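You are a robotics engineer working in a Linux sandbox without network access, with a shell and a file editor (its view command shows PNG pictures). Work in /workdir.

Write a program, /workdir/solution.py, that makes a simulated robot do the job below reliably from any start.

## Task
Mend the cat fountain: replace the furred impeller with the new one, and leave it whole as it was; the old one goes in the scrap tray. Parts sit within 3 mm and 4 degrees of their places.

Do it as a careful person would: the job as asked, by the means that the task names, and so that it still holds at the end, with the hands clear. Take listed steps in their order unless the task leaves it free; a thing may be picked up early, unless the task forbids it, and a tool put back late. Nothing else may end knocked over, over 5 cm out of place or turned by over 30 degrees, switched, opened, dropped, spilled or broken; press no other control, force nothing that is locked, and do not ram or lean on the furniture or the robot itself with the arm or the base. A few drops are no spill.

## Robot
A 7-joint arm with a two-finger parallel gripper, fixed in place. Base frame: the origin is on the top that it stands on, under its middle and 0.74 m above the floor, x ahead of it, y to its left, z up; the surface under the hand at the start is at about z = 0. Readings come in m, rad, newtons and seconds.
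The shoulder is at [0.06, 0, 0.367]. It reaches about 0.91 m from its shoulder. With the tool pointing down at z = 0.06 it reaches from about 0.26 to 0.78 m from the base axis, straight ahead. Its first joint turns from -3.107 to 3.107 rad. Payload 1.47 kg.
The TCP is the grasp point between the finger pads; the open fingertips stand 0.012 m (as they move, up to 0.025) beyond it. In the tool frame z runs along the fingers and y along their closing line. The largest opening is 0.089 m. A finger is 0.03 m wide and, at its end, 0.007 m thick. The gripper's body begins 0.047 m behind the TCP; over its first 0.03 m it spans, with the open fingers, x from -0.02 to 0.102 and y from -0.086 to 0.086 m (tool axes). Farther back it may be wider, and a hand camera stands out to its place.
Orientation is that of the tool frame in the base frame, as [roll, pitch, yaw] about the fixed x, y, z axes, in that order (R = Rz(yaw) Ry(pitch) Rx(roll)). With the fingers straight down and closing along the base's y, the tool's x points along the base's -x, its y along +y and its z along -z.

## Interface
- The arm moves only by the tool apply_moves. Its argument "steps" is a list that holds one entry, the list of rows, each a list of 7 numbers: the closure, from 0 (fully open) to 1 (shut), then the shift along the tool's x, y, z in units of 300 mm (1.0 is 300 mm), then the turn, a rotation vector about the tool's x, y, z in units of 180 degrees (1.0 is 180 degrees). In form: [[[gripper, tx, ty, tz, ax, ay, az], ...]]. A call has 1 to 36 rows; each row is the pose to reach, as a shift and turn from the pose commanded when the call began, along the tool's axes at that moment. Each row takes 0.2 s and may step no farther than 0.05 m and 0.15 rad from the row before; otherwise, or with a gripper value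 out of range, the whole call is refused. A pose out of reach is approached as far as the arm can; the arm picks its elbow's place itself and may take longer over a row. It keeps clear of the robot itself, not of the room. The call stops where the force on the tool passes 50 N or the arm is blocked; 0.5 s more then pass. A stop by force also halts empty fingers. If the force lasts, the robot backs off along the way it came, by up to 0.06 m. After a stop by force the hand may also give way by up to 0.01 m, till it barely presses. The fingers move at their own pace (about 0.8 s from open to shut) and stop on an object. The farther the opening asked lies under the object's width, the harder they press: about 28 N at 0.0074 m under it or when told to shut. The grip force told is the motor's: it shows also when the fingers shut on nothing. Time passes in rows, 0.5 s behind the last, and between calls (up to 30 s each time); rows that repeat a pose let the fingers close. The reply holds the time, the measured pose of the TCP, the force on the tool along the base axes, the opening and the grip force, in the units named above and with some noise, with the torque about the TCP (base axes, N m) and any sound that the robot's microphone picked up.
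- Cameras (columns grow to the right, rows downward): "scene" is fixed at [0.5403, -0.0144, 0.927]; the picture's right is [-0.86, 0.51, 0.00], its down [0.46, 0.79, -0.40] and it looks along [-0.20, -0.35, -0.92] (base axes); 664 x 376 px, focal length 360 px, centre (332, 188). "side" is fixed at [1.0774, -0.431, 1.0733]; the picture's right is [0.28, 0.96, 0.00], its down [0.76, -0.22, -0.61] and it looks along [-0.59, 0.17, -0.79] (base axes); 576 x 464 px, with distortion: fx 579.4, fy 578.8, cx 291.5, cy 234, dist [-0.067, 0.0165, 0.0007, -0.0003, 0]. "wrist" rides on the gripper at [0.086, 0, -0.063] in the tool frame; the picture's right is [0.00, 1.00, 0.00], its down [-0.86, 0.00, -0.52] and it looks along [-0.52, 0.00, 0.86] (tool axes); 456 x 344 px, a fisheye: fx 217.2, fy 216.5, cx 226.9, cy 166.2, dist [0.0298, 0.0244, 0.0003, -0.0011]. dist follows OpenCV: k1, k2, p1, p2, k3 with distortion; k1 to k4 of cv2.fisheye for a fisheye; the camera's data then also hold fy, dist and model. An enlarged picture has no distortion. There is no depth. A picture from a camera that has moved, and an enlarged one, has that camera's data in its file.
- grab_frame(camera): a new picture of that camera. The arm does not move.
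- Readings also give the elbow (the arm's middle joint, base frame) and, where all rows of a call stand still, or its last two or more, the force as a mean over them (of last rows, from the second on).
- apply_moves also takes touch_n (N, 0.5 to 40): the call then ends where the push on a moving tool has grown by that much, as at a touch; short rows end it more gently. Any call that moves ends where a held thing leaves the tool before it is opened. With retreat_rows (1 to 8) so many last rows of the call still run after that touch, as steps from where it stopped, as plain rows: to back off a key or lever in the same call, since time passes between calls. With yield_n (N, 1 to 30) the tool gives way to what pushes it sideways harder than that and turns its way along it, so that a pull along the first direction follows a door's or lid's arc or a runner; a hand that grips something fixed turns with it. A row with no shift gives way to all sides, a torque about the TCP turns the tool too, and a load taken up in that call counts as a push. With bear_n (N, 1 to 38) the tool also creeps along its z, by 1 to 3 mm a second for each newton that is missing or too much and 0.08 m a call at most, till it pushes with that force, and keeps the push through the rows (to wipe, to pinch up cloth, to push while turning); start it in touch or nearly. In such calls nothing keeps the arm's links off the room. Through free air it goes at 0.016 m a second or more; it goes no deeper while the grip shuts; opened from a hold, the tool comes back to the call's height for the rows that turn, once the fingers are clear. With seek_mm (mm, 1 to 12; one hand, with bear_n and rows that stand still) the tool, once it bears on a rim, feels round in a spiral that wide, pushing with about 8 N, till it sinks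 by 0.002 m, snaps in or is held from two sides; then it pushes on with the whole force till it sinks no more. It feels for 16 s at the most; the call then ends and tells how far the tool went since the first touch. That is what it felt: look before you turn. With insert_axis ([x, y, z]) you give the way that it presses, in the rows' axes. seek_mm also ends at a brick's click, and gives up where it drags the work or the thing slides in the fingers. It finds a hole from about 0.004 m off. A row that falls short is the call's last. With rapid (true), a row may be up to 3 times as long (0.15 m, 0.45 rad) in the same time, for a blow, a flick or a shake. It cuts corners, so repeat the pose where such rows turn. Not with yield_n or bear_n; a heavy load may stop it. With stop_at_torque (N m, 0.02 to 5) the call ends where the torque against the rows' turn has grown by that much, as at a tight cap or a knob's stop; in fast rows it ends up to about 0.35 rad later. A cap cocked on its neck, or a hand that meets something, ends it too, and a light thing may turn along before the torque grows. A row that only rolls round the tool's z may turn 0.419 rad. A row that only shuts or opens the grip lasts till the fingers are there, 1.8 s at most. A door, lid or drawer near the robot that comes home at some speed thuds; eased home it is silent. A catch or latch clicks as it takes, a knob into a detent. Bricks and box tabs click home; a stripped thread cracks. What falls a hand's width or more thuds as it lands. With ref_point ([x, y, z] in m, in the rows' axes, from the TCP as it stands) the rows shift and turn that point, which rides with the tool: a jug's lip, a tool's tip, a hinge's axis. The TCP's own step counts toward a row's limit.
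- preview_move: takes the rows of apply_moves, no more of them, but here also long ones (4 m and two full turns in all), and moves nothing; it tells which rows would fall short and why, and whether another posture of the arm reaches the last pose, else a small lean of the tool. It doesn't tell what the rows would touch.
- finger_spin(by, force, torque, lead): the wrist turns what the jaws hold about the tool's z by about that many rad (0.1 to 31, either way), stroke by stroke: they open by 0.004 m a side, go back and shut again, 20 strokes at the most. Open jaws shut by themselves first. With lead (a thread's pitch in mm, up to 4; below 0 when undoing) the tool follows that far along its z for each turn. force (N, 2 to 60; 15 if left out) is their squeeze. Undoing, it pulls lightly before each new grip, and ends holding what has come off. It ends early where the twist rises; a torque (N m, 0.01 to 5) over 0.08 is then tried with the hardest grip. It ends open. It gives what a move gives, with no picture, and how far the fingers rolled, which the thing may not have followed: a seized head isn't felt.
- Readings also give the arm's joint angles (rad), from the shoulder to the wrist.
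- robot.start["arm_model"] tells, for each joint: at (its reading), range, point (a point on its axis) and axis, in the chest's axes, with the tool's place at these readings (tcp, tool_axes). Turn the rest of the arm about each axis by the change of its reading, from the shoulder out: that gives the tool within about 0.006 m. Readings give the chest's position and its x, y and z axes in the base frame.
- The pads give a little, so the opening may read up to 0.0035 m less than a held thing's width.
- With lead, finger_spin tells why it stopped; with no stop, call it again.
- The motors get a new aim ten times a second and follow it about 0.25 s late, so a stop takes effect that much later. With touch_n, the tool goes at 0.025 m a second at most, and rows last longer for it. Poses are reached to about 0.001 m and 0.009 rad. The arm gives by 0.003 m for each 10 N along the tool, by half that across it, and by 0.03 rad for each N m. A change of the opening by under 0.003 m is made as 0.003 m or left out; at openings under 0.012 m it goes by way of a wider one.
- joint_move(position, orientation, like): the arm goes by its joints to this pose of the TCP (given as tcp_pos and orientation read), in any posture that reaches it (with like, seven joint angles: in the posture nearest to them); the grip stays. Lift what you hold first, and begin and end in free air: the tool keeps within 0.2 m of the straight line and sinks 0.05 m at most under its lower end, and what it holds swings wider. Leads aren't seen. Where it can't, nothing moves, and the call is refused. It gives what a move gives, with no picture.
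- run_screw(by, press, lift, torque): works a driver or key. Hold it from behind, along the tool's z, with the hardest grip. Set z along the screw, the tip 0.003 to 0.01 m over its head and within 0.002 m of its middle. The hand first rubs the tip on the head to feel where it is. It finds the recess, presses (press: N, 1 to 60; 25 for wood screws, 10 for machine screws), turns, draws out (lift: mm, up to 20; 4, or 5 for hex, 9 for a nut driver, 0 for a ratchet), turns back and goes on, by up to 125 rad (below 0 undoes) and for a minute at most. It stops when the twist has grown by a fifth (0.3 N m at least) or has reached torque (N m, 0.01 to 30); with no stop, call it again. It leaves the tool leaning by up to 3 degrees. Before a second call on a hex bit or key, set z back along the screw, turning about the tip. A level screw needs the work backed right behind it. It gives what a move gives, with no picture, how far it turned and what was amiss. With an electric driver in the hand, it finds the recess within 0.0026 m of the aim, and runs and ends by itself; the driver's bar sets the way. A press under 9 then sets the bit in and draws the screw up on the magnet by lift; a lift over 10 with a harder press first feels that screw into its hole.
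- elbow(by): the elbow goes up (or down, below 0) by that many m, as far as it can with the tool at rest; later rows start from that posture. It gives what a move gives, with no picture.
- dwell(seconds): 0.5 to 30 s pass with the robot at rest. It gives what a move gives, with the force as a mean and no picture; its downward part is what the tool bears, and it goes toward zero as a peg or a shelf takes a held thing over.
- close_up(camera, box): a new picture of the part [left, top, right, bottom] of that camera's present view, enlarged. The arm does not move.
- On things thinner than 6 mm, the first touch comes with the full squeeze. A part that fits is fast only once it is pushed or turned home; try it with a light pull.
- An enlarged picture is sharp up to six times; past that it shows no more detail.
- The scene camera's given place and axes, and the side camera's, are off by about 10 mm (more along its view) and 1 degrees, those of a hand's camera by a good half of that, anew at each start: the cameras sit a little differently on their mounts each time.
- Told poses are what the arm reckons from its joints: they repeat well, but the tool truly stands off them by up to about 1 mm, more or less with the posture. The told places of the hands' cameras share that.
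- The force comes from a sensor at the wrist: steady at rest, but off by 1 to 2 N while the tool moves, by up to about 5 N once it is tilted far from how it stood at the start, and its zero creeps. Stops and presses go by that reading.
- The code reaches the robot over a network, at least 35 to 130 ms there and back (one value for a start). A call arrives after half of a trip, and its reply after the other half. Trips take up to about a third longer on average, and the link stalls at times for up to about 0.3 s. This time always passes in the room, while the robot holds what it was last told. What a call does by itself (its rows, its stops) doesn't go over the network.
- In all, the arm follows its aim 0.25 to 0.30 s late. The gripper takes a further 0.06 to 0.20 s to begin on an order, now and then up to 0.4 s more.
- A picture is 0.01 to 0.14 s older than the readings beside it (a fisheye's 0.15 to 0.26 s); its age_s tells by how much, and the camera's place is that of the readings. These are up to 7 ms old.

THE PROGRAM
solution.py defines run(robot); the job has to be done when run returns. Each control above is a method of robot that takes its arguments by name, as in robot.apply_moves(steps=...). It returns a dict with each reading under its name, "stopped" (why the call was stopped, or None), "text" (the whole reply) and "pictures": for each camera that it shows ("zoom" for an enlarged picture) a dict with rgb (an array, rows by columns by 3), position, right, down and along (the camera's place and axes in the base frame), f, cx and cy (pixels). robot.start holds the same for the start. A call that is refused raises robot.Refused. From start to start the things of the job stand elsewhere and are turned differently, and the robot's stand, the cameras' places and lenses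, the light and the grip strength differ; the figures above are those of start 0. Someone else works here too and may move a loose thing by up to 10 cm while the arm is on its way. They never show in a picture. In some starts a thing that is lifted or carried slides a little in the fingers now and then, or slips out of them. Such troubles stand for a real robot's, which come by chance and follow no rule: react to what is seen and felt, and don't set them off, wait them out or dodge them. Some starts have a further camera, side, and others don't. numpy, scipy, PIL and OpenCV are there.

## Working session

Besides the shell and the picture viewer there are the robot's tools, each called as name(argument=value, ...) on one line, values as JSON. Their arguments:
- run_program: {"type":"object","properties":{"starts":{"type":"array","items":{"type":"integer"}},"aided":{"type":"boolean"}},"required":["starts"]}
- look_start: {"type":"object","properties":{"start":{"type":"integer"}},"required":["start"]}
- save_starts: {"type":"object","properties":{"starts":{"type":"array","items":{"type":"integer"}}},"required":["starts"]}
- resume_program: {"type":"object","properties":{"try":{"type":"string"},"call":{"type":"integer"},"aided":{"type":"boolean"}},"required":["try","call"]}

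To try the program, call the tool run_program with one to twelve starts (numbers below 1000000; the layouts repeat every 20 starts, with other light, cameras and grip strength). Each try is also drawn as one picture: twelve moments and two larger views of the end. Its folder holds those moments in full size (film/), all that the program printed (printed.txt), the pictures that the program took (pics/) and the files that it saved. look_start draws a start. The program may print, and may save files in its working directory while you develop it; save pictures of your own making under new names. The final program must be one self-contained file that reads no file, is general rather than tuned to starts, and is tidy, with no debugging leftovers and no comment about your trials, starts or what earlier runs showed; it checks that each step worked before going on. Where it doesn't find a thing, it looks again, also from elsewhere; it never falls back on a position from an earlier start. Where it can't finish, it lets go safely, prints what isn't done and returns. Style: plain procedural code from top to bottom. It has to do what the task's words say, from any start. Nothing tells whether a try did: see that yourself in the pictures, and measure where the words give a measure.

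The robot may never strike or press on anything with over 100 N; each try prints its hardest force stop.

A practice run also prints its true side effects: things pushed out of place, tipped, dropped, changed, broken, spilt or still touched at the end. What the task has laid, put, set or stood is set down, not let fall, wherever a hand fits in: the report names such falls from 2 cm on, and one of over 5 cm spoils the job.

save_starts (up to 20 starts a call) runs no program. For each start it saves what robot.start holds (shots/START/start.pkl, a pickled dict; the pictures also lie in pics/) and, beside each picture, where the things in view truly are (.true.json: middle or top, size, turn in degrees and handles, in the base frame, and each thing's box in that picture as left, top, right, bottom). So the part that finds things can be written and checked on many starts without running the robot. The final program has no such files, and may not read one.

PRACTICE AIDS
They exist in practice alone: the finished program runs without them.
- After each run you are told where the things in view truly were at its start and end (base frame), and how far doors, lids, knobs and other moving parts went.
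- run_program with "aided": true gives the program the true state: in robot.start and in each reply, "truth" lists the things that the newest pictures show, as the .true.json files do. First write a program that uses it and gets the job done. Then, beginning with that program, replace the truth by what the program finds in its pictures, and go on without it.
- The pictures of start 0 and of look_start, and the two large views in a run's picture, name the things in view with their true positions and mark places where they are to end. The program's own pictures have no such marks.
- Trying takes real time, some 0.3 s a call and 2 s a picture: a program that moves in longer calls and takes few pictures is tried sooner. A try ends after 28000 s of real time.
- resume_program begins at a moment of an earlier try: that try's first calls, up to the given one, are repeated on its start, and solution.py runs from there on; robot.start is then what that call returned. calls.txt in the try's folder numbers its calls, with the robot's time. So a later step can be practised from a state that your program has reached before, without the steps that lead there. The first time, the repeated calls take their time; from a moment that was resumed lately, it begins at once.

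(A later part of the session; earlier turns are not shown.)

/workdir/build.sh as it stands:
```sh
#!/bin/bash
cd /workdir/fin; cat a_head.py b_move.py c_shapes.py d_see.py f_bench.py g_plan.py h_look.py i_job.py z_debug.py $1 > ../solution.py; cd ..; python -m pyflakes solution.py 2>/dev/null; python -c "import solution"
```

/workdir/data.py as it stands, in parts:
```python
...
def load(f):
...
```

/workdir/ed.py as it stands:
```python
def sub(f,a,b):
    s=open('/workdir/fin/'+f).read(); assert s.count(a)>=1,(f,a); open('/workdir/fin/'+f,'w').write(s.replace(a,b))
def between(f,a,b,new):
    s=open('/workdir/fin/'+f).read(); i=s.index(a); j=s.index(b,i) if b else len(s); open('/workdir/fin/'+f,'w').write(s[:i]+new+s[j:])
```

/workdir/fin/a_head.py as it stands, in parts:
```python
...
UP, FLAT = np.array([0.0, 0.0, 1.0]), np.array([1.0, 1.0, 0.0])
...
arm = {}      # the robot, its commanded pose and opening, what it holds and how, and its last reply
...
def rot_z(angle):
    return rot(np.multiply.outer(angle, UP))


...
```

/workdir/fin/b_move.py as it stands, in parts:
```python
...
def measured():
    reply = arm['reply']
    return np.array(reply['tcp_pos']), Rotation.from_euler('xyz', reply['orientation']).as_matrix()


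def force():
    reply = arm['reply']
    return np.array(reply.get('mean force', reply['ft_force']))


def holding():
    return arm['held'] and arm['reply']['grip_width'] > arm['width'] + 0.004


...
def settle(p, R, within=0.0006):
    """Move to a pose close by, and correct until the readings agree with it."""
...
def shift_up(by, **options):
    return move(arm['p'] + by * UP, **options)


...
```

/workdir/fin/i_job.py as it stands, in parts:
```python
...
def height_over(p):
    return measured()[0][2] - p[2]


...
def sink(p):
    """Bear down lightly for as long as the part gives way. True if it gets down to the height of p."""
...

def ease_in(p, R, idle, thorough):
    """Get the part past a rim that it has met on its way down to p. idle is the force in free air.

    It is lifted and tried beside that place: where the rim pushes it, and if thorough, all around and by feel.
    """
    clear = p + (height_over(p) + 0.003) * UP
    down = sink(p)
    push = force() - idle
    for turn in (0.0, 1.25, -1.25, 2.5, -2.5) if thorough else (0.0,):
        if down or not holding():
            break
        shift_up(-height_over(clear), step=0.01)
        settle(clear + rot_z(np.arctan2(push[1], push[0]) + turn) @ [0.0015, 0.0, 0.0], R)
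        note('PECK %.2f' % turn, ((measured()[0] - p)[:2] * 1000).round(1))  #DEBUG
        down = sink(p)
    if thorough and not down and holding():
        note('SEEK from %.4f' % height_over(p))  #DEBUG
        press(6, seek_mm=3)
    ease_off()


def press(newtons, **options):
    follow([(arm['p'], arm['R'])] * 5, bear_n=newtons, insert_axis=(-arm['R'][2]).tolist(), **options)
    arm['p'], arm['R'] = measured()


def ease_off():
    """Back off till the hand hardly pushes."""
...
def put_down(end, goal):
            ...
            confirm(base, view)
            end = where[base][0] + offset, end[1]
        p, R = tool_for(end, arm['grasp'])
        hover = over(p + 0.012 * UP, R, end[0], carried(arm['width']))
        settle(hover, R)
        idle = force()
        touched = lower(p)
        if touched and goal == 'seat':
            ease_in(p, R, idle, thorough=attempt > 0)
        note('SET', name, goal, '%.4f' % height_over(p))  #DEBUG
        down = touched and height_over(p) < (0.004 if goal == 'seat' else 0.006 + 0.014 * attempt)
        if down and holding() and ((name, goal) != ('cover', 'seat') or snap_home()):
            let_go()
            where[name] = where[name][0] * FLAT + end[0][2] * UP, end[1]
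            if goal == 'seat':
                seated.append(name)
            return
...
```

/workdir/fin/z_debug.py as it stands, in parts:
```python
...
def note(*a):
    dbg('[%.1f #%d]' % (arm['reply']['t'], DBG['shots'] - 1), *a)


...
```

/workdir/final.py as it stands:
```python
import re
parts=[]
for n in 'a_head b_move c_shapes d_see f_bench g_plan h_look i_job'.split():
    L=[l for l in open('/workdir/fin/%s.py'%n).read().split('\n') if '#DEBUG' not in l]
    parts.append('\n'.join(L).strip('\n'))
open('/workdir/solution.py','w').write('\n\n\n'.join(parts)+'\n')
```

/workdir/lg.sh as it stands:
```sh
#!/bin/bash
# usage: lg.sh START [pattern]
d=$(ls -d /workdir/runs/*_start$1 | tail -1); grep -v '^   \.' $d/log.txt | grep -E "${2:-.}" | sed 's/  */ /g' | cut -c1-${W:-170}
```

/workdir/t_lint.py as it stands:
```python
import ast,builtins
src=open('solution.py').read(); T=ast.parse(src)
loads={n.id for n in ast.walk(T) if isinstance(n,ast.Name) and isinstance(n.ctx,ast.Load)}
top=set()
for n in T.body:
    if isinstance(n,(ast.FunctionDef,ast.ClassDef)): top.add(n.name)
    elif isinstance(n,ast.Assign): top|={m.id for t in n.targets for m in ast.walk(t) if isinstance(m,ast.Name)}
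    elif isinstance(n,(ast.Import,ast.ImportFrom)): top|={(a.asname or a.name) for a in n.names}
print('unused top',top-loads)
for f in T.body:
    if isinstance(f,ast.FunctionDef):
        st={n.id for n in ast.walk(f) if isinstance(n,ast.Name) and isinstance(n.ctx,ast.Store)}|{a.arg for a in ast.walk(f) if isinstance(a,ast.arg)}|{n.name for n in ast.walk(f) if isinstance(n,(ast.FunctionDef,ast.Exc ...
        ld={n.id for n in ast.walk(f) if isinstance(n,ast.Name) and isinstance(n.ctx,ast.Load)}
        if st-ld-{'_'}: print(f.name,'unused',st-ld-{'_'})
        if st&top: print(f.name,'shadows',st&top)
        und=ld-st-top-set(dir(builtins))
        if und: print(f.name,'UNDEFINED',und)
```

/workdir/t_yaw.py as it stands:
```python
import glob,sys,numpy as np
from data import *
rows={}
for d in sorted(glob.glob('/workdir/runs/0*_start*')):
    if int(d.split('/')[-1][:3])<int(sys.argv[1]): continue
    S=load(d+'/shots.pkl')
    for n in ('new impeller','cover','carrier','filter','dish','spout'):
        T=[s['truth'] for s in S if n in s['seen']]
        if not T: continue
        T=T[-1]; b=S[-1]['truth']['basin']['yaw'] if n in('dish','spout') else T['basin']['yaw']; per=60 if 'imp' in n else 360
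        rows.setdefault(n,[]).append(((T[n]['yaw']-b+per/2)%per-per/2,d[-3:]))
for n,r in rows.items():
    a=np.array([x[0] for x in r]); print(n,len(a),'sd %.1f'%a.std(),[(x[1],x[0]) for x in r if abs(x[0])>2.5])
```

```bash
cd /workdir; cat t_fin.py; python - <<'E'
import pickle,glob,numpy as np
def shots(d):
    L=[]
    with open(d+'/shots.pkl','rb') as f:
        while True:
            try: L.append(pickle.load(f))
            except EOFError: break
    return L
S=shots('runs/037_start334')
for s in S[-16:]:
    t=s['truth']; print(round(s['t']),s['held'],[(n,t[n]['centre']) for n in ('basin','carrier','filter') if n in s['seen']])
E
./lg.sh 334 | grep -A3 -B3 'SET filter seat'
```

```text
import glob,sys,pickle,numpy as np
rows={}
for d in sorted(glob.glob('runs/0*_start*')):
    if int(d[5:8])<int(sys.argv[1]): continue
    try: L=open(d+'/log.txt').read()
    except: continue
    if 'DONE spout seat' not in L: continue
    S=[]
    with open(d+'/shots.pkl','rb') as h:
        while True:
            try: s=pickle.load(h); S.append((s['truth'],s['seen']))
            except EOFError: break
    for n in ('new impeller','cover','carrier','filter','dish','spout'):
        T=[t for t,seen in S if n in seen and 'basin' in seen][-1]
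        o=(np.array(T[n]['centre'])-T['basin']['centre'])*1000
        rows.setdefault(n,[]).append((np.hypot(*o[:2]),o[2],T[n].get('tilt',0),d[5:]))
for n,r in rows.items():
    a=np.array([x[:3] for x in r]); print(n,len(r),'xy mean %.1f max %.1f'%(a[:,0].mean(),a[:,0].max()),'z',a[:,1].min().round(),a[:,1].max().round(),'tilt',a[:,2].max(),[(x[3],round(x[0],1)) for x in r if x[0]>2.1])
440 None [('basin', [0.343, 0.352, 0.036]), ('carrier', [0.403, 0.154, 0.041]), ('filter', [0.403, -0.028, 0.011])]
446 None [('basin', [0.343, 0.352, 0.036]), ('carrier', [0.403, 0.154, 0.041]), ('filter', [0.403, -0.028, 0.011])]
452 carrier [('basin', [0.343, 0.352, 0.036]), ('carrier', [0.344, 0.354, 0.146]), ('filter', [0.403, -0.028, 0.011])]
464 None [('basin', [0.343, 0.352, 0.036]), ('carrier', [0.344, 0.352, 0.065]), ('filter', [0.403, -0.028, 0.011])]
473 None [('basin', [0.343, 0.352, 0.036]), ('carrier', [0.344, 0.352, 0.065]), ('filter', [0.403, -0.028, 0.011])]
480 None [('basin', [0.343, 0.352, 0.036]), ('filter', [0.403, -0.028, 0.011])]
487 filter [('basin', [0.343, 0.352, 0.036]), ('carrier', [0.344, 0.352, 0.065]), ('filter', [0.346, 0.354, 0.143])]
499 None [('basin', [0.343, 0.352, 0.036]), ('carrier', [0.344, 0.353, 0.065]), ('filter', [0.345, 0.354, 0.064])]
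507 None [('basin', [0.343, 0.352, 0.036]), ('carrier', [0.344, 0.353, 0.065]), ('filter', [0.345, 0.354, 0.064])]
510 None [('basin', [0.343, 0.352, 0.036]), ('carrier', [0.344, 0.353, 0.065]), ('filter', [0.345, 0.354, 0.064])]
517 dish [('basin', [0.343, 0.352, 0.036]), ('carrier', [0.344, 0.353, 0.065]), ('filter', [0.345, 0.354, 0.064])]
529 None [('basin', [0.343, 0.352, 0.036]), ('carrier', [0.344, 0.353, 0.065]), ('filter', [0.345, 0.354, 0.064])]
544 None [('basin', [0.343, 0.352, 0.036])]
548 None [('basin', [0.343, 0.352, 0.036])]
562 spout [('basin', [0.343, 0.352, 0.036])]
575 None [('basin', [0.343, 0.352, 0.036])]
[479.5 #58] confirm filter sup 0.95 moved [ 0. 0.5 -0.1] ERR [-1.8 -0.7 -0.1] yaw 0 tilt 0/0
[482.2 #58] travel level 0.132 short 0.000
[486.9 #59] in hand filter sup 0.92 slid [ 0.3 -0.5 0.3] [ 0.1 -0.2 -0. ] ERR [-1.5 -1.2 -1.0] yaw -0 tilt 0/0
[495.8 #59] SET filter seat -0.0006
[499.2 #60] confirm filter sup 0.91 moved [ 0.3 -0.3 -0. ] ERR [-1.3 -1.3 -0.0] yaw 0 tilt 0/0
[499.2 #60] riser sup 0.59 [-0.6 -0.3 0. ] ERR [0.1 0.4 -0.5] yaw 0 tilt 0/0
[499.2 #60] ASKEW filter False 0.3
```

```bash
cd /workdir; python - <<'E'
from ed import *
between('i_job.py','def ease_in(p, R, idle, thorough):','def press(newtons','''def ease_in(p, R, idle, by_feel):
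    """Get the part past a rim that it has met on its way down to p. idle is the force in free air.

    The hand feels for the way in a spiral, or else lifts the part and tries again where the rim has pushed it.
    """
    clear = p + (height_over(p) + 0.003) * UP
    for step in range(4):
        if sink(p) or not holding() or step == 3:
            break
        if by_feel:
            note('SEEK from %.4f' % height_over(p))  #DEBUG
            press(6, seek_mm=3)
            break
        push = force() - idle
        clear = clear + rot_z(np.arctan2(push[1], push[0])) @ [0.0015, 0.0, 0.0]
        shift_up(-height_over(clear), step=0.01)
        settle(clear, R)
        note('PECK', ((measured()[0] - p)[:2] * 1000).round(1))  #DEBUG
    ease_off()


''')
sub('i_job.py',"thorough=attempt > 0","by_feel=attempt > 0")
E
cat > fin/zz_off.py <<'E'


_put_down, _check_grasp, RNG, GOAL = put_down, check_grasp, np.random.default_rng(), [None]


def put_down(end, goal):
    GOAL[0] = goal
    return _put_down(end, goal)


def check_grasp(view):
    _check_grasp(view)
    if GOAL[0] == 'seat':
        GOAL[0] = None
        e = rot_z(RNG.uniform(0, 7)) @ [0.002, 0, 0]
        note('OFFSET', arm['held'], (-e[:2] * 1000).round(1))
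        arm['grasp'] = arm['grasp'][0] + measured()[1].T @ e, arm['grasp'][1]
E
./build.sh zz_off.py
```

```text
(no output)
```

run_program(starts=[337,340,342,344,347,350,354,355], aided=true)

```text
start 337: the program ran to its end; ended at 539 s after 344 calls; force stops 0; side effects: none; picture: runs/038_start337/film.png
truly, at the start (base frame, m): fountain basin middle [0.22, -0.593, 0.036], turned 116.0 degrees; new impeller middle [0.103, -0.774, 0.014], turned -84.0 degrees; drinking dish middle [0.22, -0.593, 0.079], turned 116.0 degrees; flower spout middle [0.22, -0.593, 0.108], turned 116.0 degrees; scrap tray inside top [0.13, -0.29, 0.004], turned -90.0 degrees; scrap tray middle [0.13, -0.29, 0.011], turned 90.0 degrees; jade cutting middle [0.31, -0.37, 0.094], turned -73.0 degrees; cedar ring middle [-0.07, -0.25, 0.008], turned 179.0 degrees; cat fountain leaflet middle [-0.083, -0.625, 0.133], turned 86.0 degrees
truly, at the end (base frame, m): fountain basin middle [0.218, -0.595, 0.036], turned 116.0 degrees; new impeller middle [0.219, -0.595, 0.028], turned -3.0 degrees; drinking dish middle [0.217, -0.595, 0.079], turned 116.0 degrees; flower spout middle [0.219, -0.595, 0.108], turned 116.0 degrees; furred impeller middle [0.129, -0.29, 0.018], turned -179.0 degrees; scrap tray inside top [0.13, -0.29, 0.004], turned -90.0 degrees; jade cutting middle [0.31, -0.37, 0.094], turned -73.0 degrees; cat fountain leaflet middle [-0.083, -0.625, 0.133], turned 86.0 degrees
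t 539 {'PUSH': 16, 'PECK': 1, 'search': 2}

start 340: the program ran to its end; ended at 520 s after 364 calls; force stops 0; side effects: none; picture: runs/038_start340/film.png
truly, at the start (base frame, m): fountain basin middle [0.496, -0.318, 0.036], turned 74.0 degrees; new impeller middle [0.636, -0.213, 0.014], turned 44.0 degrees; drinking dish middle [0.496, -0.318, 0.079], turned 74.0 degrees; flower spout middle [0.496, -0.318, 0.108], turned 74.0 degrees; scrap tray inside top [0.226, -0.113, 0.004], turned -45.0 degrees; jade cutting middle [0.41, -0.043, 0.094], turned -27.0 degrees; cat fountain leaflet middle [0.297, -0.47, 0.133], turned 132.0 degrees; scrap tray middle [0.226, -0.113, 0.011], turned 135.0 degrees
truly, at the end (base frame, m): fountain basin middle [0.495, -0.317, 0.036], turned 74.0 degrees; new impeller middle [0.494, -0.317, 0.028], turned 74.0 degrees; drinking dish middle [0.495, -0.316, 0.079], turned 74.0 degrees; flower spout middle [0.495, -0.318, 0.108], turned 73.0 degrees; furred impeller middle [0.243, -0.13, 0.018], turned 76.0 degrees; scrap tray inside top [0.226, -0.113, 0.004], turned -45.0 degrees; cat fountain leaflet middle [0.297, -0.47, 0.133], turned 132.0 degrees
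t 520 {'PUSH': 16, 'PECK': 4, 'search': 2}

start 342: the program ran to its end; ended at 489 s after 357 calls; force stops 0; side effects: none; picture: runs/038_start342/film.png
truly, at the start (base frame, m): fountain basin middle [0.173, -0.491, 0.036], turned 59.0 degrees; new impeller middle [0.204, -0.655, 0.014], turned -109.0 degrees; drinking dish middle [0.173, -0.491, 0.079], turned 59.0 degrees; flower spout middle [0.173, -0.491, 0.108], turned 59.0 degrees; scrap tray inside top [0.08, -0.19, 0.004], turned -90.0 degrees; jade cutting middle [0.26, -0.27, 0.094], turned -73.0 degrees; scrap tray middle [0.08, -0.19, 0.011], turned 90.0 degrees
truly, at the end (base frame, m): fountain basin middle [0.169, -0.495, 0.036], turned 59.0 degrees; new impeller middle [0.169, -0.494, 0.028], turned -58.0 degrees; drinking dish middle [0.168, -0.496, 0.079], turned 59.0 degrees; flower spout middle [0.169, -0.495, 0.108], turned 58.0 degrees; furred impeller middle [0.08, -0.187, 0.018], turned 30.0 degrees; scrap tray inside top [0.08, -0.19, 0.004], turned -90.0 degrees; jade cutting middle [0.26, -0.27, 0.094], turned -73.0 degrees; cat fountain leaflet middle [-0.121, -0.576, 0.133], turned 96.0 degrees
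t 489 {'PUSH': 17, 'PECK': 2, 'search': 2}

start 344: the program ran to its end; ended at 621 s after 355 calls; force stops 0; side effects: none; picture: runs/038_start344/film.png
truly, at the start (base frame, m): fountain basin middle [0.428, 0.099, 0.036], turned 13.0 degrees; new impeller middle [0.307, -0.094, 0.014], turned -26.0 degrees; drinking dish middle [0.428, 0.099, 0.079], turned 13.0 degrees; flower spout middle [0.428, 0.099, 0.108], turned 13.0 degrees; scrap tray inside top [0.76, 0.12, 0.004], turned 180.0 degrees; jade cutting middle [0.68, -0.06, 0.094], turned -163.0 degrees
truly, at the end (base frame, m): fountain basin middle [0.427, 0.099, 0.036], turned 13.0 degrees; new impeller middle [0.427, 0.098, 0.028], turned 14.0 degrees; drinking dish middle [0.427, 0.1, 0.079], turned 13.0 degrees; flower spout middle [0.427, 0.099, 0.108], turned 13.0 degrees; furred impeller middle [0.762, 0.12, 0.018], turned -151.0 degrees; scrap tray inside top [0.76, 0.12, 0.004], turned 180.0 degrees; cat fountain leaflet middle [0.448, 0.36, 0.133], turned -9.0 degrees
t 621 {'PUSH': 19, 'PECK': 2, 'search': 2, 'JOINT MOVE': 1}

start 347: the program ran to its end; ended at 525 s after 368 calls; force stops 0; side effects: none; picture: runs/038_start347/film.png
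truly, at the start (base frame, m): fountain basin middle [0.363, 0.381, 0.036], turned -146.0 degrees; new impeller middle [0.414, 0.701, 0.014], turned -163.0 degrees; drinking dish middle [0.363, 0.381, 0.079], turned -146.0 degrees; flower spout middle [0.363, 0.381, 0.108], turned -146.0 degrees; scrap tray inside top [0.184, 0.156, 0.004], turned 45.0 degrees; jade cutting middle [0.114, 0.339, 0.094], turned 62.0 degrees; scrap tray middle [0.184, 0.156, 0.011], turned -135.0 degrees; cat fountain leaflet middle [0.541, 0.111, 0.133], turned -133.0 degrees; cedar ring middle [0.297, -0.014, 0.008], turned -46.0 degrees
truly, at the end (base frame, m): fountain basin middle [0.362, 0.382, 0.036], turned -146.0 degrees; new impeller middle [0.362, 0.382, 0.028], turned -85.0 degrees; drinking dish middle [0.362, 0.382, 0.079], turned -146.0 degrees; flower spout middle [0.362, 0.382, 0.108], turned -146.0 degrees; furred impeller middle [0.2, 0.172, 0.018], turned -135.0 degrees; scrap tray inside top [0.184, 0.156, 0.004], turned 45.0 degrees; jade cutting middle [0.114, 0.339, 0.094], turned 62.0 degrees
t 525 {'PUSH': 9, 'PECK': 3, 'search': 2}

start 350: the program ran to its end; ended at 627 s after 347 calls; force stops 0; side effects: none; picture: runs/038_start350/film.png
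truly, at the start (base frame, m): fountain basin middle [0.588, -0.251, 0.036], turned 114.0 degrees; new impeller middle [0.691, -0.357, 0.014], turned -129.0 degrees; drinking dish middle [0.588, -0.251, 0.079], turned 114.0 degrees; flower spout middle [0.588, -0.251, 0.108], turned 114.0 degrees; scrap tray inside top [0.297, -0.113, 0.004], turned -45.0 degrees; jade cutting middle [0.481, -0.043, 0.094], turned -27.0 degrees; scrap tray middle [0.297, -0.113, 0.011], turned 135.0 degrees; cat fountain leaflet middle [0.439, -0.454, 0.133], turned 132.0 degrees
truly, at the end (base frame, m): fountain basin middle [0.587, -0.25, 0.036], turned 114.0 degrees; new impeller middle [0.587, -0.249, 0.028], turned -66.0 degrees; drinking dish middle [0.587, -0.249, 0.079], turned 114.0 degrees; flower spout middle [0.587, -0.25, 0.108], turned 114.0 degrees; furred impeller middle [0.297, -0.112, 0.018], turned 165.0 degrees; scrap tray inside top [0.297, -0.113, 0.004], turned -45.0 degrees; cat fountain leaflet middle [0.439, -0.454, 0.133], turned 132.0 degrees; jade cutting middle [0.481, -0.043, 0.094], turned -27.0 degrees
t 627 {'PUSH': 10, 'PECK': 2, 'search': 2}

start 354: the program ran to its end; ended at 558 s after 336 calls; force stops 0; side effects: none; picture: runs/038_start354/film.png
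truly, at the start (base frame, m): fountain basin middle [0.343, 0.352, 0.036], turned 111.0 degrees; new impeller middle [0.156, 0.472, 0.014], turned -159.0 degrees; drinking dish middle [0.343, 0.352, 0.079], turned 111.0 degrees; flower spout middle [0.343, 0.352, 0.108], turned 111.0 degrees; scrap tray inside top [0.18, 0.66, 0.004], turned -90.0 degrees
truly, at the end (base frame, m): fountain basin middle [0.344, 0.351, 0.036], turned 111.0 degrees; new impeller middle [0.345, 0.35, 0.028], turned 170.0 degrees; drinking dish middle [0.344, 0.35, 0.079], turned 111.0 degrees; flower spout middle [0.345, 0.35, 0.108], turned 112.0 degrees; furred impeller middle [0.179, 0.66, 0.018], turned 60.0 degrees; scrap tray inside top [0.18, 0.66, 0.004], turned -90.0 degrees; jade cutting middle [0.36, 0.58, 0.094], turned -73.0 degrees
t 558 {'PUSH': 11, 'PECK': 2, 'search': 2}

start 355: the program ran to its end; ended at 478 s after 325 calls; force stops 0; side effects: none; picture: runs/038_start355/film.png
truly, at the start (base frame, m): fountain basin middle [0.527, -0.262, 0.036], turned 122.0 degrees; new impeller middle [0.362, -0.289, 0.014], turned 109.0 degrees; drinking dish middle [0.527, -0.262, 0.079], turned 122.0 degrees; flower spout middle [0.527, -0.262, 0.108], turned 122.0 degrees; scrap tray inside top [0.191, -0.148, 0.004], turned -45.0 degrees; jade cutting middle [0.375, -0.078, 0.094], turned -27.0 degrees; scrap tray middle [0.191, -0.148, 0.011], turned 135.0 degrees
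truly, at the end (base frame, m): fountain basin middle [0.528, -0.261, 0.036], turned 122.0 degrees; new impeller middle [0.528, -0.261, 0.028], turned 2.0 degrees; drinking dish middle [0.528, -0.262, 0.079], turned 122.0 degrees; flower spout middle [0.527, -0.262, 0.108], turned 121.0 degrees; furred impeller middle [0.189, -0.146, 0.018], turned 135.0 degrees; scrap tray inside top [0.191, -0.148, 0.004], turned -45.0 degrees; jade cutting middle [0.375, -0.078, 0.094], turned -27.0 degrees
t 478 {'PUSH': 4, 'PECK': 1, 'search': 2}
```

```bash
cd /workdir; python t_fin.py 038; python t_yaw.py 038; python - <<'E'
from ed import *
between('i_job.py','def ease_in(p, R, idle, by_feel):','def press(newtons','''def ease_in(p, R, idle, by_feel):
    """Get the part past a rim that it has met on its way down to p. idle is the force in free air.

    The hand lifts the part and tries again where the rim has pushed it, or it feels for the way in a spiral.
    """
    clear = p + (height_over(p) + 0.003) * UP
    down = sink(p)
    for _ in range(0 if by_feel else 3):
        if down or not holding():
            break
        push = force() - idle
        clear = clear + rot_z(np.arctan2(push[1], push[0])) @ [0.0015, 0.0, 0.0]
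        shift_up(-height_over(clear), step=0.01)
        settle(clear, R)
        note('PECK', ((measured()[0] - p)[:2] * 1000).round(1))  #DEBUG
        down = sink(p)
    if by_feel and not down and holding():
        note('SEEK from %.4f' % height_over(p))  #DEBUG
        press(6, seek_mm=3)
    ease_off()


''')
E
rm -rf fin_bak7; cp -r fin fin_bak7; python final.py; python t_lint.py; awk 'length>120' solution.py; grep -n "DEBUG\|note(\|truth\|print(" solution.py; python -c "import solution"; md5sum solution.py
```

```text
new impeller 8 xy mean 0.8 max 1.4 z -8.0 -8.0 tilt 0.0 []
cover 8 xy mean 0.0 max 0.0 z 28.0 28.0 tilt 0.0 []
carrier 8 xy mean 1.3 max 2.0 z 29.0 29.0 tilt 0.0 []
filter 8 xy mean 2.1 max 3.2 z 28.0 28.0 tilt 0.0 [('038_start337', np.float64(3.2)), ('038_start344', np.float64(2.2)), ('038_start350', np.float64(3.2)), ('038_start354', np.float64(2.2)), ('038_start355', np.float64(2.8))]
dish 8 xy mean 0.9 max 1.4 z 43.0 43.0 tilt 0.0 []
spout 8 xy mean 0.6 max 1.4 z 72.0 72.0 tilt 0.0 []
new impeller 8 sd 1.1 [('342', 3.0)]
cover 8 sd 1.7 [('350', 4.0)]
carrier 8 sd 0.3 []
filter 8 sd 0.3 []
dish 8 sd 0.0 []
spout 8 sd 0.7 []
unused top {'run'}
1581:        print(f'Stopped: {reason}. Not done:', ', '.join(f'{name} to the {goal}' for name, goal in steps))
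ea2315c9bfbb3014f128b7271303ca3a  solution.py
```

run_program(starts=[5000,5001,5002,5003,5004,5005,5006,5007,5008,5009], aided=false)

```text
start 5000: the program ran to its end; ended at 477 s after 321 calls; force stops 0; side effects: none; picture: runs/039_start5000/film.png
truly, at the start (base frame, m): fountain basin middle [0.496, -0.318, 0.036], turned 74.0 degrees; new impeller middle [0.636, -0.213, 0.014], turned 44.0 degrees; drinking dish middle [0.496, -0.318, 0.079], turned 74.0 degrees; flower spout middle [0.496, -0.318, 0.108], turned 74.0 degrees; scrap tray inside top [0.226, -0.113, 0.004], turned -45.0 degrees; jade cutting middle [0.41, -0.043, 0.094], turned -27.0 degrees
truly, at the end (base frame, m): fountain basin middle [0.498, -0.318, 0.036], turned 74.0 degrees; new impeller middle [0.498, -0.318, 0.028], turned 74.0 degrees; drinking dish middle [0.498, -0.318, 0.079], turned 74.0 degrees; flower spout middle [0.498, -0.319, 0.108], turned 73.0 degrees; furred impeller middle [0.244, -0.13, 0.018], turned 74.0 degrees; scrap tray inside top [0.226, -0.113, 0.004], turned -45.0 degrees; cat fountain leaflet middle [0.297, -0.47, 0.133], turned 132.0 degrees

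start 5001: the program ran to its end; ended at 496 s after 340 calls; force stops 0; side effects: none; picture: runs/039_start5001/film.png
truly, at the start (base frame, m): fountain basin middle [0.462, -0.353, 0.036], turned 130.0 degrees; new impeller middle [0.581, -0.535, 0.014], turned 120.0 degrees; drinking dish middle [0.462, -0.353, 0.079], turned 130.0 degrees; flower spout middle [0.462, -0.353, 0.108], turned 130.0 degrees; scrap tray inside top [0.191, -0.219, 0.004], turned -45.0 degrees; jade cutting middle [0.375, -0.149, 0.094], turned -27.0 degrees
truly, at the end (base frame, m): fountain basin middle [0.462, -0.352, 0.036], turned 130.0 degrees; new impeller middle [0.463, -0.352, 0.028], turned -171.0 degrees; drinking dish middle [0.463, -0.353, 0.079], turned 130.0 degrees; flower spout middle [0.462, -0.352, 0.108], turned 131.0 degrees; furred impeller middle [0.192, -0.219, 0.018], turned 44.0 degrees; scrap tray inside top [0.191, -0.219, 0.004], turned -45.0 degrees; jade cutting middle [0.375, -0.149, 0.094], turned -27.0 degrees

start 5002: the program ran to its end; ended at 459 s after 317 calls; force stops 0; side effects: none; picture: runs/039_start5002/film.png
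truly, at the start (base frame, m): fountain basin middle [0.173, -0.491, 0.036], turned 59.0 degrees; new impeller middle [0.204, -0.655, 0.014], turned -109.0 degrees; drinking dish middle [0.173, -0.491, 0.079], turned 59.0 degrees; flower spout middle [0.173, -0.491, 0.108], turned 59.0 degrees; scrap tray inside top [0.08, -0.19, 0.004], turned -90.0 degrees; jade cutting middle [0.26, -0.27, 0.094], turned -73.0 degrees
truly, at the end (base frame, m): fountain basin middle [0.173, -0.492, 0.036], turned 59.0 degrees; new impeller middle [0.173, -0.492, 0.028], turned -60.0 degrees; drinking dish middle [0.172, -0.492, 0.079], turned 60.0 degrees; flower spout middle [0.173, -0.492, 0.108], turned 59.0 degrees; furred impeller middle [0.079, -0.192, 0.018], turned 30.0 degrees; scrap tray inside top [0.08, -0.19, 0.004], turned -90.0 degrees; jade cutting middle [0.26, -0.27, 0.094], turned -73.0 degrees; cat fountain leaflet middle [-0.121, -0.576, 0.133], turned 96.0 degrees

start 5003: the program ran to its end; ended at 468 s after 316 calls; force stops 0; side effects: none; picture: runs/039_start5003/film.png
truly, at the start (base frame, m): fountain basin middle [0.485, -0.378, 0.036], turned -172.0 degrees; new impeller middle [0.58, -0.578, 0.014], turned -168.0 degrees; drinking dish middle [0.485, -0.378, 0.079], turned -172.0 degrees; flower spout middle [0.485, -0.378, 0.108], turned -172.0 degrees; scrap tray inside top [0.191, -0.148, 0.004], turned -45.0 degrees; jade cutting middle [0.375, -0.078, 0.094], turned -27.0 degrees; scrap tray middle [0.191, -0.148, 0.011], turned 135.0 degrees; cat fountain leaflet middle [0.206, -0.455, 0.133], turned 137.0 degrees
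truly, at the end (base frame, m): fountain basin middle [0.485, -0.378, 0.036], turned -172.0 degrees; new impeller middle [0.485, -0.377, 0.028], turned -112.0 degrees; drinking dish middle [0.486, -0.379, 0.079], turned -173.0 degrees; flower spout middle [0.485, -0.377, 0.108], turned -173.0 degrees; furred impeller middle [0.192, -0.148, 0.018], turned -165.0 degrees; scrap tray inside top [0.191, -0.148, 0.004], turned -45.0 degrees; cat fountain leaflet middle [0.206, -0.455, 0.133], turned 137.0 degrees

start 5004: the program ran to its end; ended at 543 s after 330 calls; force stops 0; side effects: none; picture: runs/039_start5004/film.png
truly, at the start (base frame, m): fountain basin middle [0.428, 0.099, 0.036], turned 13.0 degrees; new impeller middle [0.307, -0.094, 0.014], turned -26.0 degrees; drinking dish middle [0.428, 0.099, 0.079], turned 13.0 degrees; flower spout middle [0.428, 0.099, 0.108], turned 13.0 degrees; scrap tray inside top [0.76, 0.12, 0.004], turned 180.0 degrees; jade cutting middle [0.68, -0.06, 0.094], turned -163.0 degrees; scrap tray middle [0.76, 0.12, 0.011], turned 0.0 degrees; cat fountain leaflet middle [0.448, 0.36, 0.133], turned -9.0 degrees
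truly, at the end (base frame, m): fountain basin middle [0.428, 0.1, 0.036], turned 13.0 degrees; new impeller middle [0.429, 0.1, 0.028], turned 13.0 degrees; drinking dish middle [0.428, 0.1, 0.079], turned 13.0 degrees; flower spout middle [0.429, 0.1, 0.108], turned 13.0 degrees; furred impeller middle [0.759, 0.119, 0.018], turned 91.0 degrees; scrap tray inside top [0.76, 0.12, 0.004], turned 180.0 degrees; cat fountain leaflet middle [0.448, 0.36, 0.133], turned -9.0 degrees

start 5005: the program ran to its end; ended at 497 s after 344 calls; force stops 0; side effects: none; picture: runs/039_start5005/film.png
truly, at the start (base frame, m): fountain basin middle [0.175, -0.526, 0.036], turned 40.0 degrees; new impeller middle [0.258, -0.734, 0.014], turned 120.0 degrees; drinking dish middle [0.175, -0.526, 0.079], turned 40.0 degrees; flower spout middle [0.175, -0.526, 0.108], turned 40.0 degrees; scrap tray inside top [0.08, -0.19, 0.004], turned -90.0 degrees; jade cutting middle [0.26, -0.27, 0.094], turned -73.0 degrees; scrap tray middle [0.08, -0.19, 0.011], turned 90.0 degrees
truly, at the end (base frame, m): fountain basin middle [0.175, -0.526, 0.036], turned 40.0 degrees; new impeller middle [0.176, -0.526, 0.028], turned 41.0 degrees; drinking dish middle [0.175, -0.526, 0.079], turned 40.0 degrees; flower spout middle [0.176, -0.527, 0.108], turned 40.0 degrees; furred impeller middle [0.079, -0.189, 0.018], turned 30.0 degrees; scrap tray inside top [0.08, -0.19, 0.004], turned -90.0 degrees; jade cutting middle [0.26, -0.27, 0.094], turned -73.0 degrees

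start 5006: the program ran to its end; ended at 471 s after 314 calls; force stops 0; side effects: none; picture: runs/039_start5006/film.png
truly, at the start (base frame, m): fountain basin middle [0.443, -0.317, 0.036], turned 147.0 degrees; new impeller middle [0.613, -0.142, 0.014], turned 110.0 degrees; drinking dish middle [0.443, -0.317, 0.079], turned 147.0 degrees; flower spout middle [0.443, -0.317, 0.108], turned 147.0 degrees; scrap tray inside top [0.191, -0.078, 0.004], turned -45.0 degrees; cat fountain leaflet middle [0.267, -0.481, 0.133], turned 133.0 degrees
truly, at the end (base frame, m): fountain basin middle [0.443, -0.318, 0.036], turned 147.0 degrees; new impeller middle [0.443, -0.318, 0.028], turned 147.0 degrees; drinking dish middle [0.443, -0.317, 0.079], turned 147.0 degrees; flower spout middle [0.443, -0.318, 0.108], turned 149.0 degrees; furred impeller middle [0.206, -0.092, 0.018], turned 134.0 degrees; scrap tray inside top [0.191, -0.078, 0.004], turned -45.0 degrees; cat fountain leaflet middle [0.267, -0.481, 0.133], turned 133.0 degrees

start 5007: the program ran to its end; ended at 550 s after 384 calls; force stops 0; side effects: none; picture: runs/039_start5007/film.png
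truly, at the start (base frame, m): fountain basin middle [0.363, 0.381, 0.036], turned -146.0 degrees; new impeller middle [0.414, 0.701, 0.014], turned -163.0 degrees; drinking dish middle [0.363, 0.381, 0.079], turned -146.0 degrees; flower spout middle [0.363, 0.381, 0.108], turned -146.0 degrees; scrap tray inside top [0.184, 0.156, 0.004], turned 45.0 degrees; jade cutting middle [0.114, 0.339, 0.094], turned 63.0 degrees; scrap tray middle [0.184, 0.156, 0.011], turned -135.0 degrees; cat fountain leaflet middle [0.541, 0.111, 0.133], turned -133.0 degrees
truly, at the end (base frame, m): fountain basin middle [0.363, 0.38, 0.036], turned -146.0 degrees; new impeller middle [0.363, 0.38, 0.028], turned -87.0 degrees; drinking dish middle [0.364, 0.38, 0.079], turned -146.0 degrees; flower spout middle [0.364, 0.38, 0.108], turned -146.0 degrees; furred impeller middle [0.199, 0.172, 0.018], turned -136.0 degrees; scrap tray inside top [0.184, 0.156, 0.004], turned 45.0 degrees; jade cutting middle [0.114, 0.339, 0.094], turned 63.0 degrees

start 5008: the program ran to its end; ended at 523 s after 351 calls; force stops 0; side effects: none; picture: runs/039_start5008/film.png
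truly, at the start (base frame, m): fountain basin middle [0.121, -0.569, 0.036], turned 70.0 degrees; new impeller middle [0.333, -0.626, 0.014], turned -17.0 degrees; drinking dish middle [0.121, -0.569, 0.079], turned 70.0 degrees; flower spout middle [0.121, -0.569, 0.108], turned 70.0 degrees; scrap tray inside top [0.08, -0.19, 0.004], turned -90.0 degrees; jade cutting middle [0.26, -0.27, 0.094], turned -73.0 degrees; scrap tray middle [0.08, -0.19, 0.011], turned 90.0 degrees
truly, at the end (base frame, m): fountain basin middle [0.121, -0.57, 0.036], turned 70.0 degrees; new impeller middle [0.12, -0.57, 0.028], turned -112.0 degrees; drinking dish middle [0.121, -0.571, 0.079], turned 70.0 degrees; flower spout middle [0.121, -0.57, 0.108], turned 70.0 degrees; furred impeller middle [0.08, -0.189, 0.018], turned 89.0 degrees; scrap tray inside top [0.08, -0.19, 0.004], turned -90.0 degrees; cat fountain leaflet middle [-0.141, -0.5, 0.133], turned 80.0 degrees

start 5009: the program ran to its end; ended at 545 s after 370 calls; force stops 0; side effects: none; picture: runs/039_start5009/film.png
truly, at the start (base frame, m): fountain basin middle [0.363, -0.611, 0.036], turned 154.0 degrees; new impeller middle [0.377, -0.339, 0.014], turned -35.0 degrees; drinking dish middle [0.363, -0.611, 0.079], turned 154.0 degrees; flower spout middle [0.363, -0.611, 0.108], turned 154.0 degrees; scrap tray inside top [0.085, -0.325, 0.004], turned -45.0 degrees; cedar ring middle [-0.085, -0.438, 0.008], turned -136.0 degrees
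truly, at the end (base frame, m): fountain basin middle [0.364, -0.613, 0.036], turned 154.0 degrees; new impeller middle [0.365, -0.612, 0.028], turned -146.0 degrees; drinking dish middle [0.365, -0.613, 0.079], turned 154.0 degrees; flower spout middle [0.365, -0.612, 0.108], turned 156.0 degrees; furred impeller middle [0.087, -0.324, 0.018], turned 106.0 degrees; scrap tray inside top [0.085, -0.325, 0.004], turned -45.0 degrees; jade cutting middle [0.269, -0.255, 0.094], turned -27.0 degrees; cat fountain leaflet middle [0.113, -0.711, 0.133], turned 140.0 degrees
```

run_program(starts=[5010,5011,5012,5013,5014,5015,5016,5017,5018,5019], aided=false)

```text
start 5010: the program ran to its end; ended at 567 s after 314 calls; force stops 0; side effects: none; picture: runs/040_start5010/film.png
truly, at the start (base frame, m): fountain basin middle [0.588, -0.251, 0.036], turned 114.0 degrees; new impeller middle [0.691, -0.357, 0.014], turned -129.0 degrees; drinking dish middle [0.588, -0.251, 0.079], turned 114.0 degrees; flower spout middle [0.588, -0.251, 0.108], turned 114.0 degrees; scrap tray inside top [0.297, -0.113, 0.004], turned -45.0 degrees; jade cutting middle [0.481, -0.043, 0.094], turned -27.0 degrees; scrap tray middle [0.297, -0.113, 0.011], turned 135.0 degrees
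truly, at the end (base frame, m): fountain basin middle [0.588, -0.251, 0.036], turned 114.0 degrees; new impeller middle [0.588, -0.251, 0.028], turned -66.0 degrees; drinking dish middle [0.588, -0.251, 0.079], turned 114.0 degrees; flower spout middle [0.588, -0.251, 0.108], turned 114.0 degrees; furred impeller middle [0.296, -0.114, 0.018], turned 165.0 degrees; scrap tray inside top [0.297, -0.113, 0.004], turned -45.0 degrees; cat fountain leaflet middle [0.439, -0.454, 0.133], turned 132.0 degrees; jade cutting middle [0.481, -0.043, 0.094], turned -27.0 degrees

start 5011: the program ran to its end; ended at 450 s after 314 calls; force stops 0; side effects: none; picture: runs/040_start5011/film.png
truly, at the start (base frame, m): fountain basin middle [0.408, -0.346, 0.036], turned 120.0 degrees; new impeller middle [0.651, -0.251, 0.014], turned -162.0 degrees; drinking dish middle [0.408, -0.346, 0.079], turned 120.0 degrees; flower spout middle [0.408, -0.346, 0.108], turned 120.0 degrees; scrap tray inside top [0.191, -0.148, 0.004], turned -45.0 degrees; jade cutting middle [0.375, -0.078, 0.094], turned -27.0 degrees; scrap tray middle [0.191, -0.148, 0.011], turned 135.0 degrees; cat fountain leaflet middle [0.168, -0.481, 0.133], turned 131.0 degrees
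truly, at the end (base frame, m): fountain basin middle [0.408, -0.346, 0.036], turned 120.0 degrees; new impeller middle [0.408, -0.346, 0.028], turned 119.0 degrees; drinking dish middle [0.407, -0.346, 0.079], turned 119.0 degrees; flower spout middle [0.408, -0.347, 0.108], turned 120.0 degrees; furred impeller middle [0.206, -0.163, 0.018], turned 134.0 degrees; scrap tray inside top [0.191, -0.148, 0.004], turned -45.0 degrees; cat fountain leaflet middle [0.168, -0.481, 0.133], turned 131.0 degrees; jade cutting middle [0.375, -0.078, 0.094], turned -27.0 degrees

start 5012: the program ran to its end; ended at 497 s after 339 calls; force stops 0; side effects: none; picture: runs/040_start5012/film.png
truly, at the start (base frame, m): fountain basin middle [0.325, -0.539, 0.036], turned 166.0 degrees; new impeller middle [0.49, -0.592, 0.014], turned -176.0 degrees; drinking dish middle [0.325, -0.539, 0.079], turned 166.0 degrees; flower spout middle [0.325, -0.539, 0.108], turned 166.0 degrees; scrap tray inside top [0.085, -0.325, 0.004], turned -45.0 degrees; scrap tray middle [0.085, -0.325, 0.011], turned 135.0 degrees; cat fountain leaflet middle [0.05, -0.695, 0.133], turned 130.0 degrees; cedar ring middle [-0.085, -0.438, 0.008], turned -136.0 degrees; jade cutting middle [0.269, -0.255, 0.094], turned -27.0 degrees
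truly, at the end (base frame, m): fountain basin middle [0.326, -0.54, 0.036], turned 165.0 degrees; new impeller middle [0.326, -0.54, 0.028], turned 166.0 degrees; drinking dish middle [0.326, -0.54, 0.079], turned 165.0 degrees; flower spout middle [0.326, -0.541, 0.108], turned 166.0 degrees; furred impeller middle [0.086, -0.324, 0.018], turned 107.0 degrees; scrap tray inside top [0.085, -0.325, 0.004], turned -45.0 degrees; jade cutting middle [0.269, -0.255, 0.094], turned -27.0 degrees

start 5013: the program ran to its end; ended at 472 s after 332 calls; force stops 0; side effects: none; picture: runs/040_start5013/film.png
truly, at the start (base frame, m): fountain basin middle [0.582, -0.282, 0.036], turned -171.0 degrees; new impeller middle [0.545, -0.465, 0.014], turned -35.0 degrees; drinking dish middle [0.582, -0.282, 0.079], turned -171.0 degrees; flower spout middle [0.582, -0.282, 0.108], turned -171.0 degrees; scrap tray inside top [0.262, -0.148, 0.004], turned -45.0 degrees; jade cutting middle [0.445, -0.078, 0.094], turned -27.0 degrees; scrap tray middle [0.262, -0.148, 0.011], turned 135.0 degrees
truly, at the end (base frame, m): fountain basin middle [0.583, -0.283, 0.036], turned -171.0 degrees; new impeller middle [0.583, -0.282, 0.028], turned 68.0 degrees; drinking dish middle [0.582, -0.282, 0.079], turned -171.0 degrees; flower spout middle [0.583, -0.283, 0.108], turned -171.0 degrees; furred impeller middle [0.262, -0.149, 0.018], turned -76.0 degrees; scrap tray inside top [0.262, -0.148, 0.004], turned -45.0 degrees; jade cutting middle [0.445, -0.078, 0.094], turned -27.0 degrees

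start 5014: the program ran to its end; ended at 544 s after 330 calls; force stops 0; side effects: none; picture: runs/040_start5014/film.png
truly, at the start (base frame, m): fountain basin middle [0.343, 0.352, 0.036], turned 111.0 degrees; new impeller middle [0.156, 0.472, 0.014], turned -159.0 degrees; drinking dish middle [0.343, 0.352, 0.079], turned 111.0 degrees; flower spout middle [0.343, 0.352, 0.108], turned 111.0 degrees; scrap tray inside top [0.18, 0.66, 0.004], turned -90.0 degrees; jade cutting middle [0.36, 0.58, 0.094], turned -73.0 degrees
truly, at the end (base frame, m): fountain basin middle [0.343, 0.352, 0.036], turned 111.0 degrees; new impeller middle [0.343, 0.352, 0.028], turned -129.0 degrees; drinking dish middle [0.344, 0.352, 0.079], turned 111.0 degrees; flower spout middle [0.343, 0.351, 0.108], turned 110.0 degrees; furred impeller middle [0.178, 0.661, 0.018], turned 68.0 degrees; scrap tray inside top [0.18, 0.66, 0.004], turned -90.0 degrees; jade cutting middle [0.36, 0.58, 0.094], turned -73.0 degrees

start 5015: the program ran to its end; ended at 469 s after 323 calls; force stops 0; side effects: none; picture: runs/040_start5015/film.png
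truly, at the start (base frame, m): fountain basin middle [0.527, -0.262, 0.036], turned 122.0 degrees; new impeller middle [0.362, -0.289, 0.014], turned 109.0 degrees; drinking dish middle [0.527, -0.262, 0.079], turned 122.0 degrees; flower spout middle [0.527, -0.262, 0.108], turned 122.0 degrees; scrap tray inside top [0.191, -0.148, 0.004], turned -45.0 degrees; cat fountain leaflet middle [0.323, -0.509, 0.133], turned 121.0 degrees; scrap tray middle [0.191, -0.148, 0.011], turned 135.0 degrees; cedar ring middle [0.021, -0.262, 0.008], turned -136.0 degrees; jade cutting middle [0.375, -0.078, 0.094], turned -27.0 degrees
truly, at the end (base frame, m): fountain basin middle [0.528, -0.262, 0.036], turned 122.0 degrees; new impeller middle [0.528, -0.261, 0.028], turned 62.0 degrees; drinking dish middle [0.528, -0.261, 0.079], turned 122.0 degrees; flower spout middle [0.528, -0.262, 0.108], turned 123.0 degrees; furred impeller middle [0.191, -0.148, 0.018], turned 135.0 degrees; scrap tray inside top [0.191, -0.148, 0.004], turned -45.0 degrees; jade cutting middle [0.375, -0.078, 0.094], turned -27.0 degrees

start 5016: the program ran to its end; ended at 453 s after 323 calls; force stops 0; side effects: none; picture: runs/040_start5016/film.png
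truly, at the start (base frame, m): fountain basin middle [0.417, -0.438, 0.036], turned 136.0 degrees; new impeller middle [0.436, -0.596, 0.014], turned 157.0 degrees; drinking dish middle [0.417, -0.438, 0.079], turned 136.0 degrees; flower spout middle [0.417, -0.438, 0.108], turned 136.0 degrees; scrap tray inside top [0.085, -0.325, 0.004], turned -45.0 degrees; jade cutting middle [0.269, -0.255, 0.094], turned -27.0 degrees; scrap tray middle [0.085, -0.325, 0.011], turned 135.0 degrees
truly, at the end (base frame, m): fountain basin middle [0.417, -0.438, 0.036], turned 136.0 degrees; new impeller middle [0.417, -0.438, 0.028], turned -164.0 degrees; drinking dish middle [0.418, -0.438, 0.079], turned 137.0 degrees; flower spout middle [0.417, -0.438, 0.108], turned 137.0 degrees; furred impeller middle [0.087, -0.326, 0.018], turned 44.0 degrees; scrap tray inside top [0.085, -0.325, 0.004], turned -45.0 degrees; jade cutting middle [0.269, -0.255, 0.094], turned -27.0 degrees

start 5017: the program ran to its end; ended at 619 s after 389 calls; force stops 0; side effects: none; picture: runs/040_start5017/film.png
truly, at the start (base frame, m): fountain basin middle [0.22, -0.593, 0.036], turned 116.0 degrees; new impeller middle [0.103, -0.774, 0.014], turned -84.0 degrees; drinking dish middle [0.22, -0.593, 0.079], turned 116.0 degrees; flower spout middle [0.22, -0.593, 0.108], turned 116.0 degrees; scrap tray inside top [0.13, -0.29, 0.004], turned -90.0 degrees; cat fountain leaflet middle [-0.083, -0.625, 0.133], turned 86.0 degrees; jade cutting middle [0.31, -0.37, 0.094], turned -73.0 degrees; scrap tray middle [0.13, -0.29, 0.011], turned 90.0 degrees; cedar ring middle [-0.07, -0.25, 0.008], turned 179.0 degrees
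truly, at the end (base frame, m): fountain basin middle [0.221, -0.595, 0.036], turned 116.0 degrees; new impeller middle [0.22, -0.595, 0.028], turned -4.0 degrees; drinking dish middle [0.221, -0.596, 0.079], turned 116.0 degrees; flower spout middle [0.22, -0.595, 0.108], turned 115.0 degrees; furred impeller middle [0.128, -0.29, 0.018], turned -180.0 degrees; scrap tray inside top [0.13, -0.29, 0.004], turned -90.0 degrees; jade cutting middle [0.31, -0.37, 0.094], turned -73.0 degrees; cat fountain leaflet middle [-0.083, -0.625, 0.133], turned 86.0 degrees

start 5018: the program ran to its end; ended at 511 s after 357 calls; force stops 0; side effects: none; picture: runs/040_start5018/film.png
truly, at the start (base frame, m): fountain basin middle [0.424, -0.294, 0.036], turned 136.0 degrees; new impeller middle [0.243, -0.257, 0.014], turned -158.0 degrees; drinking dish middle [0.424, -0.294, 0.079], turned 136.0 degrees; flower spout middle [0.424, -0.294, 0.108], turned 136.0 degrees; scrap tray inside top [0.085, -0.184, 0.004], turned -45.0 degrees; cat fountain leaflet middle [0.236, -0.495, 0.133], turned 126.0 degrees; jade cutting middle [0.269, -0.113, 0.094], turned -27.0 degrees; scrap tray middle [0.085, -0.184, 0.011], turned 135.0 degrees
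truly, at the end (base frame, m): fountain basin middle [0.423, -0.295, 0.036], turned 136.0 degrees; new impeller middle [0.423, -0.294, 0.028], turned -164.0 degrees; drinking dish middle [0.423, -0.295, 0.079], turned 136.0 degrees; flower spout middle [0.424, -0.295, 0.108], turned 136.0 degrees; furred impeller middle [0.085, -0.182, 0.018], turned 76.0 degrees; scrap tray inside top [0.085, -0.184, 0.004], turned -45.0 degrees; cat fountain leaflet middle [0.236, -0.495, 0.133], turned 126.0 degrees; jade cutting middle [0.269, -0.113, 0.094], turned -27.0 degrees

start 5019: the program ran to its end; ended at 515 s after 325 calls; force stops 0; side effects: none; picture: runs/040_start5019/film.png
truly, at the start (base frame, m): fountain basin middle [0.448, 0.097, 0.036], turned -1.0 degrees; new impeller middle [0.227, -0.084, 0.014], turned -108.0 degrees; drinking dish middle [0.448, 0.097, 0.079], turned -1.0 degrees; flower spout middle [0.448, 0.097, 0.108], turned -1.0 degrees; scrap tray inside top [0.76, 0.12, 0.004], turned 180.0 degrees; jade cutting middle [0.68, -0.06, 0.094], turned -163.0 degrees
truly, at the end (base frame, m): fountain basin middle [0.449, 0.096, 0.036], turned -1.0 degrees; new impeller middle [0.449, 0.096, 0.028], turned -61.0 degrees; drinking dish middle [0.45, 0.096, 0.079], turned 0.0 degrees; flower spout middle [0.45, 0.096, 0.108], turned -1.0 degrees; furred impeller middle [0.76, 0.12, 0.018], turned 91.0 degrees; scrap tray inside top [0.76, 0.12, 0.004], turned 180.0 degrees; cat fountain leaflet middle [0.48, 0.398, 0.133], turned 7.0 degrees; jade cutting middle [0.68, -0.06, 0.094], turned -163.0 degrees
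```

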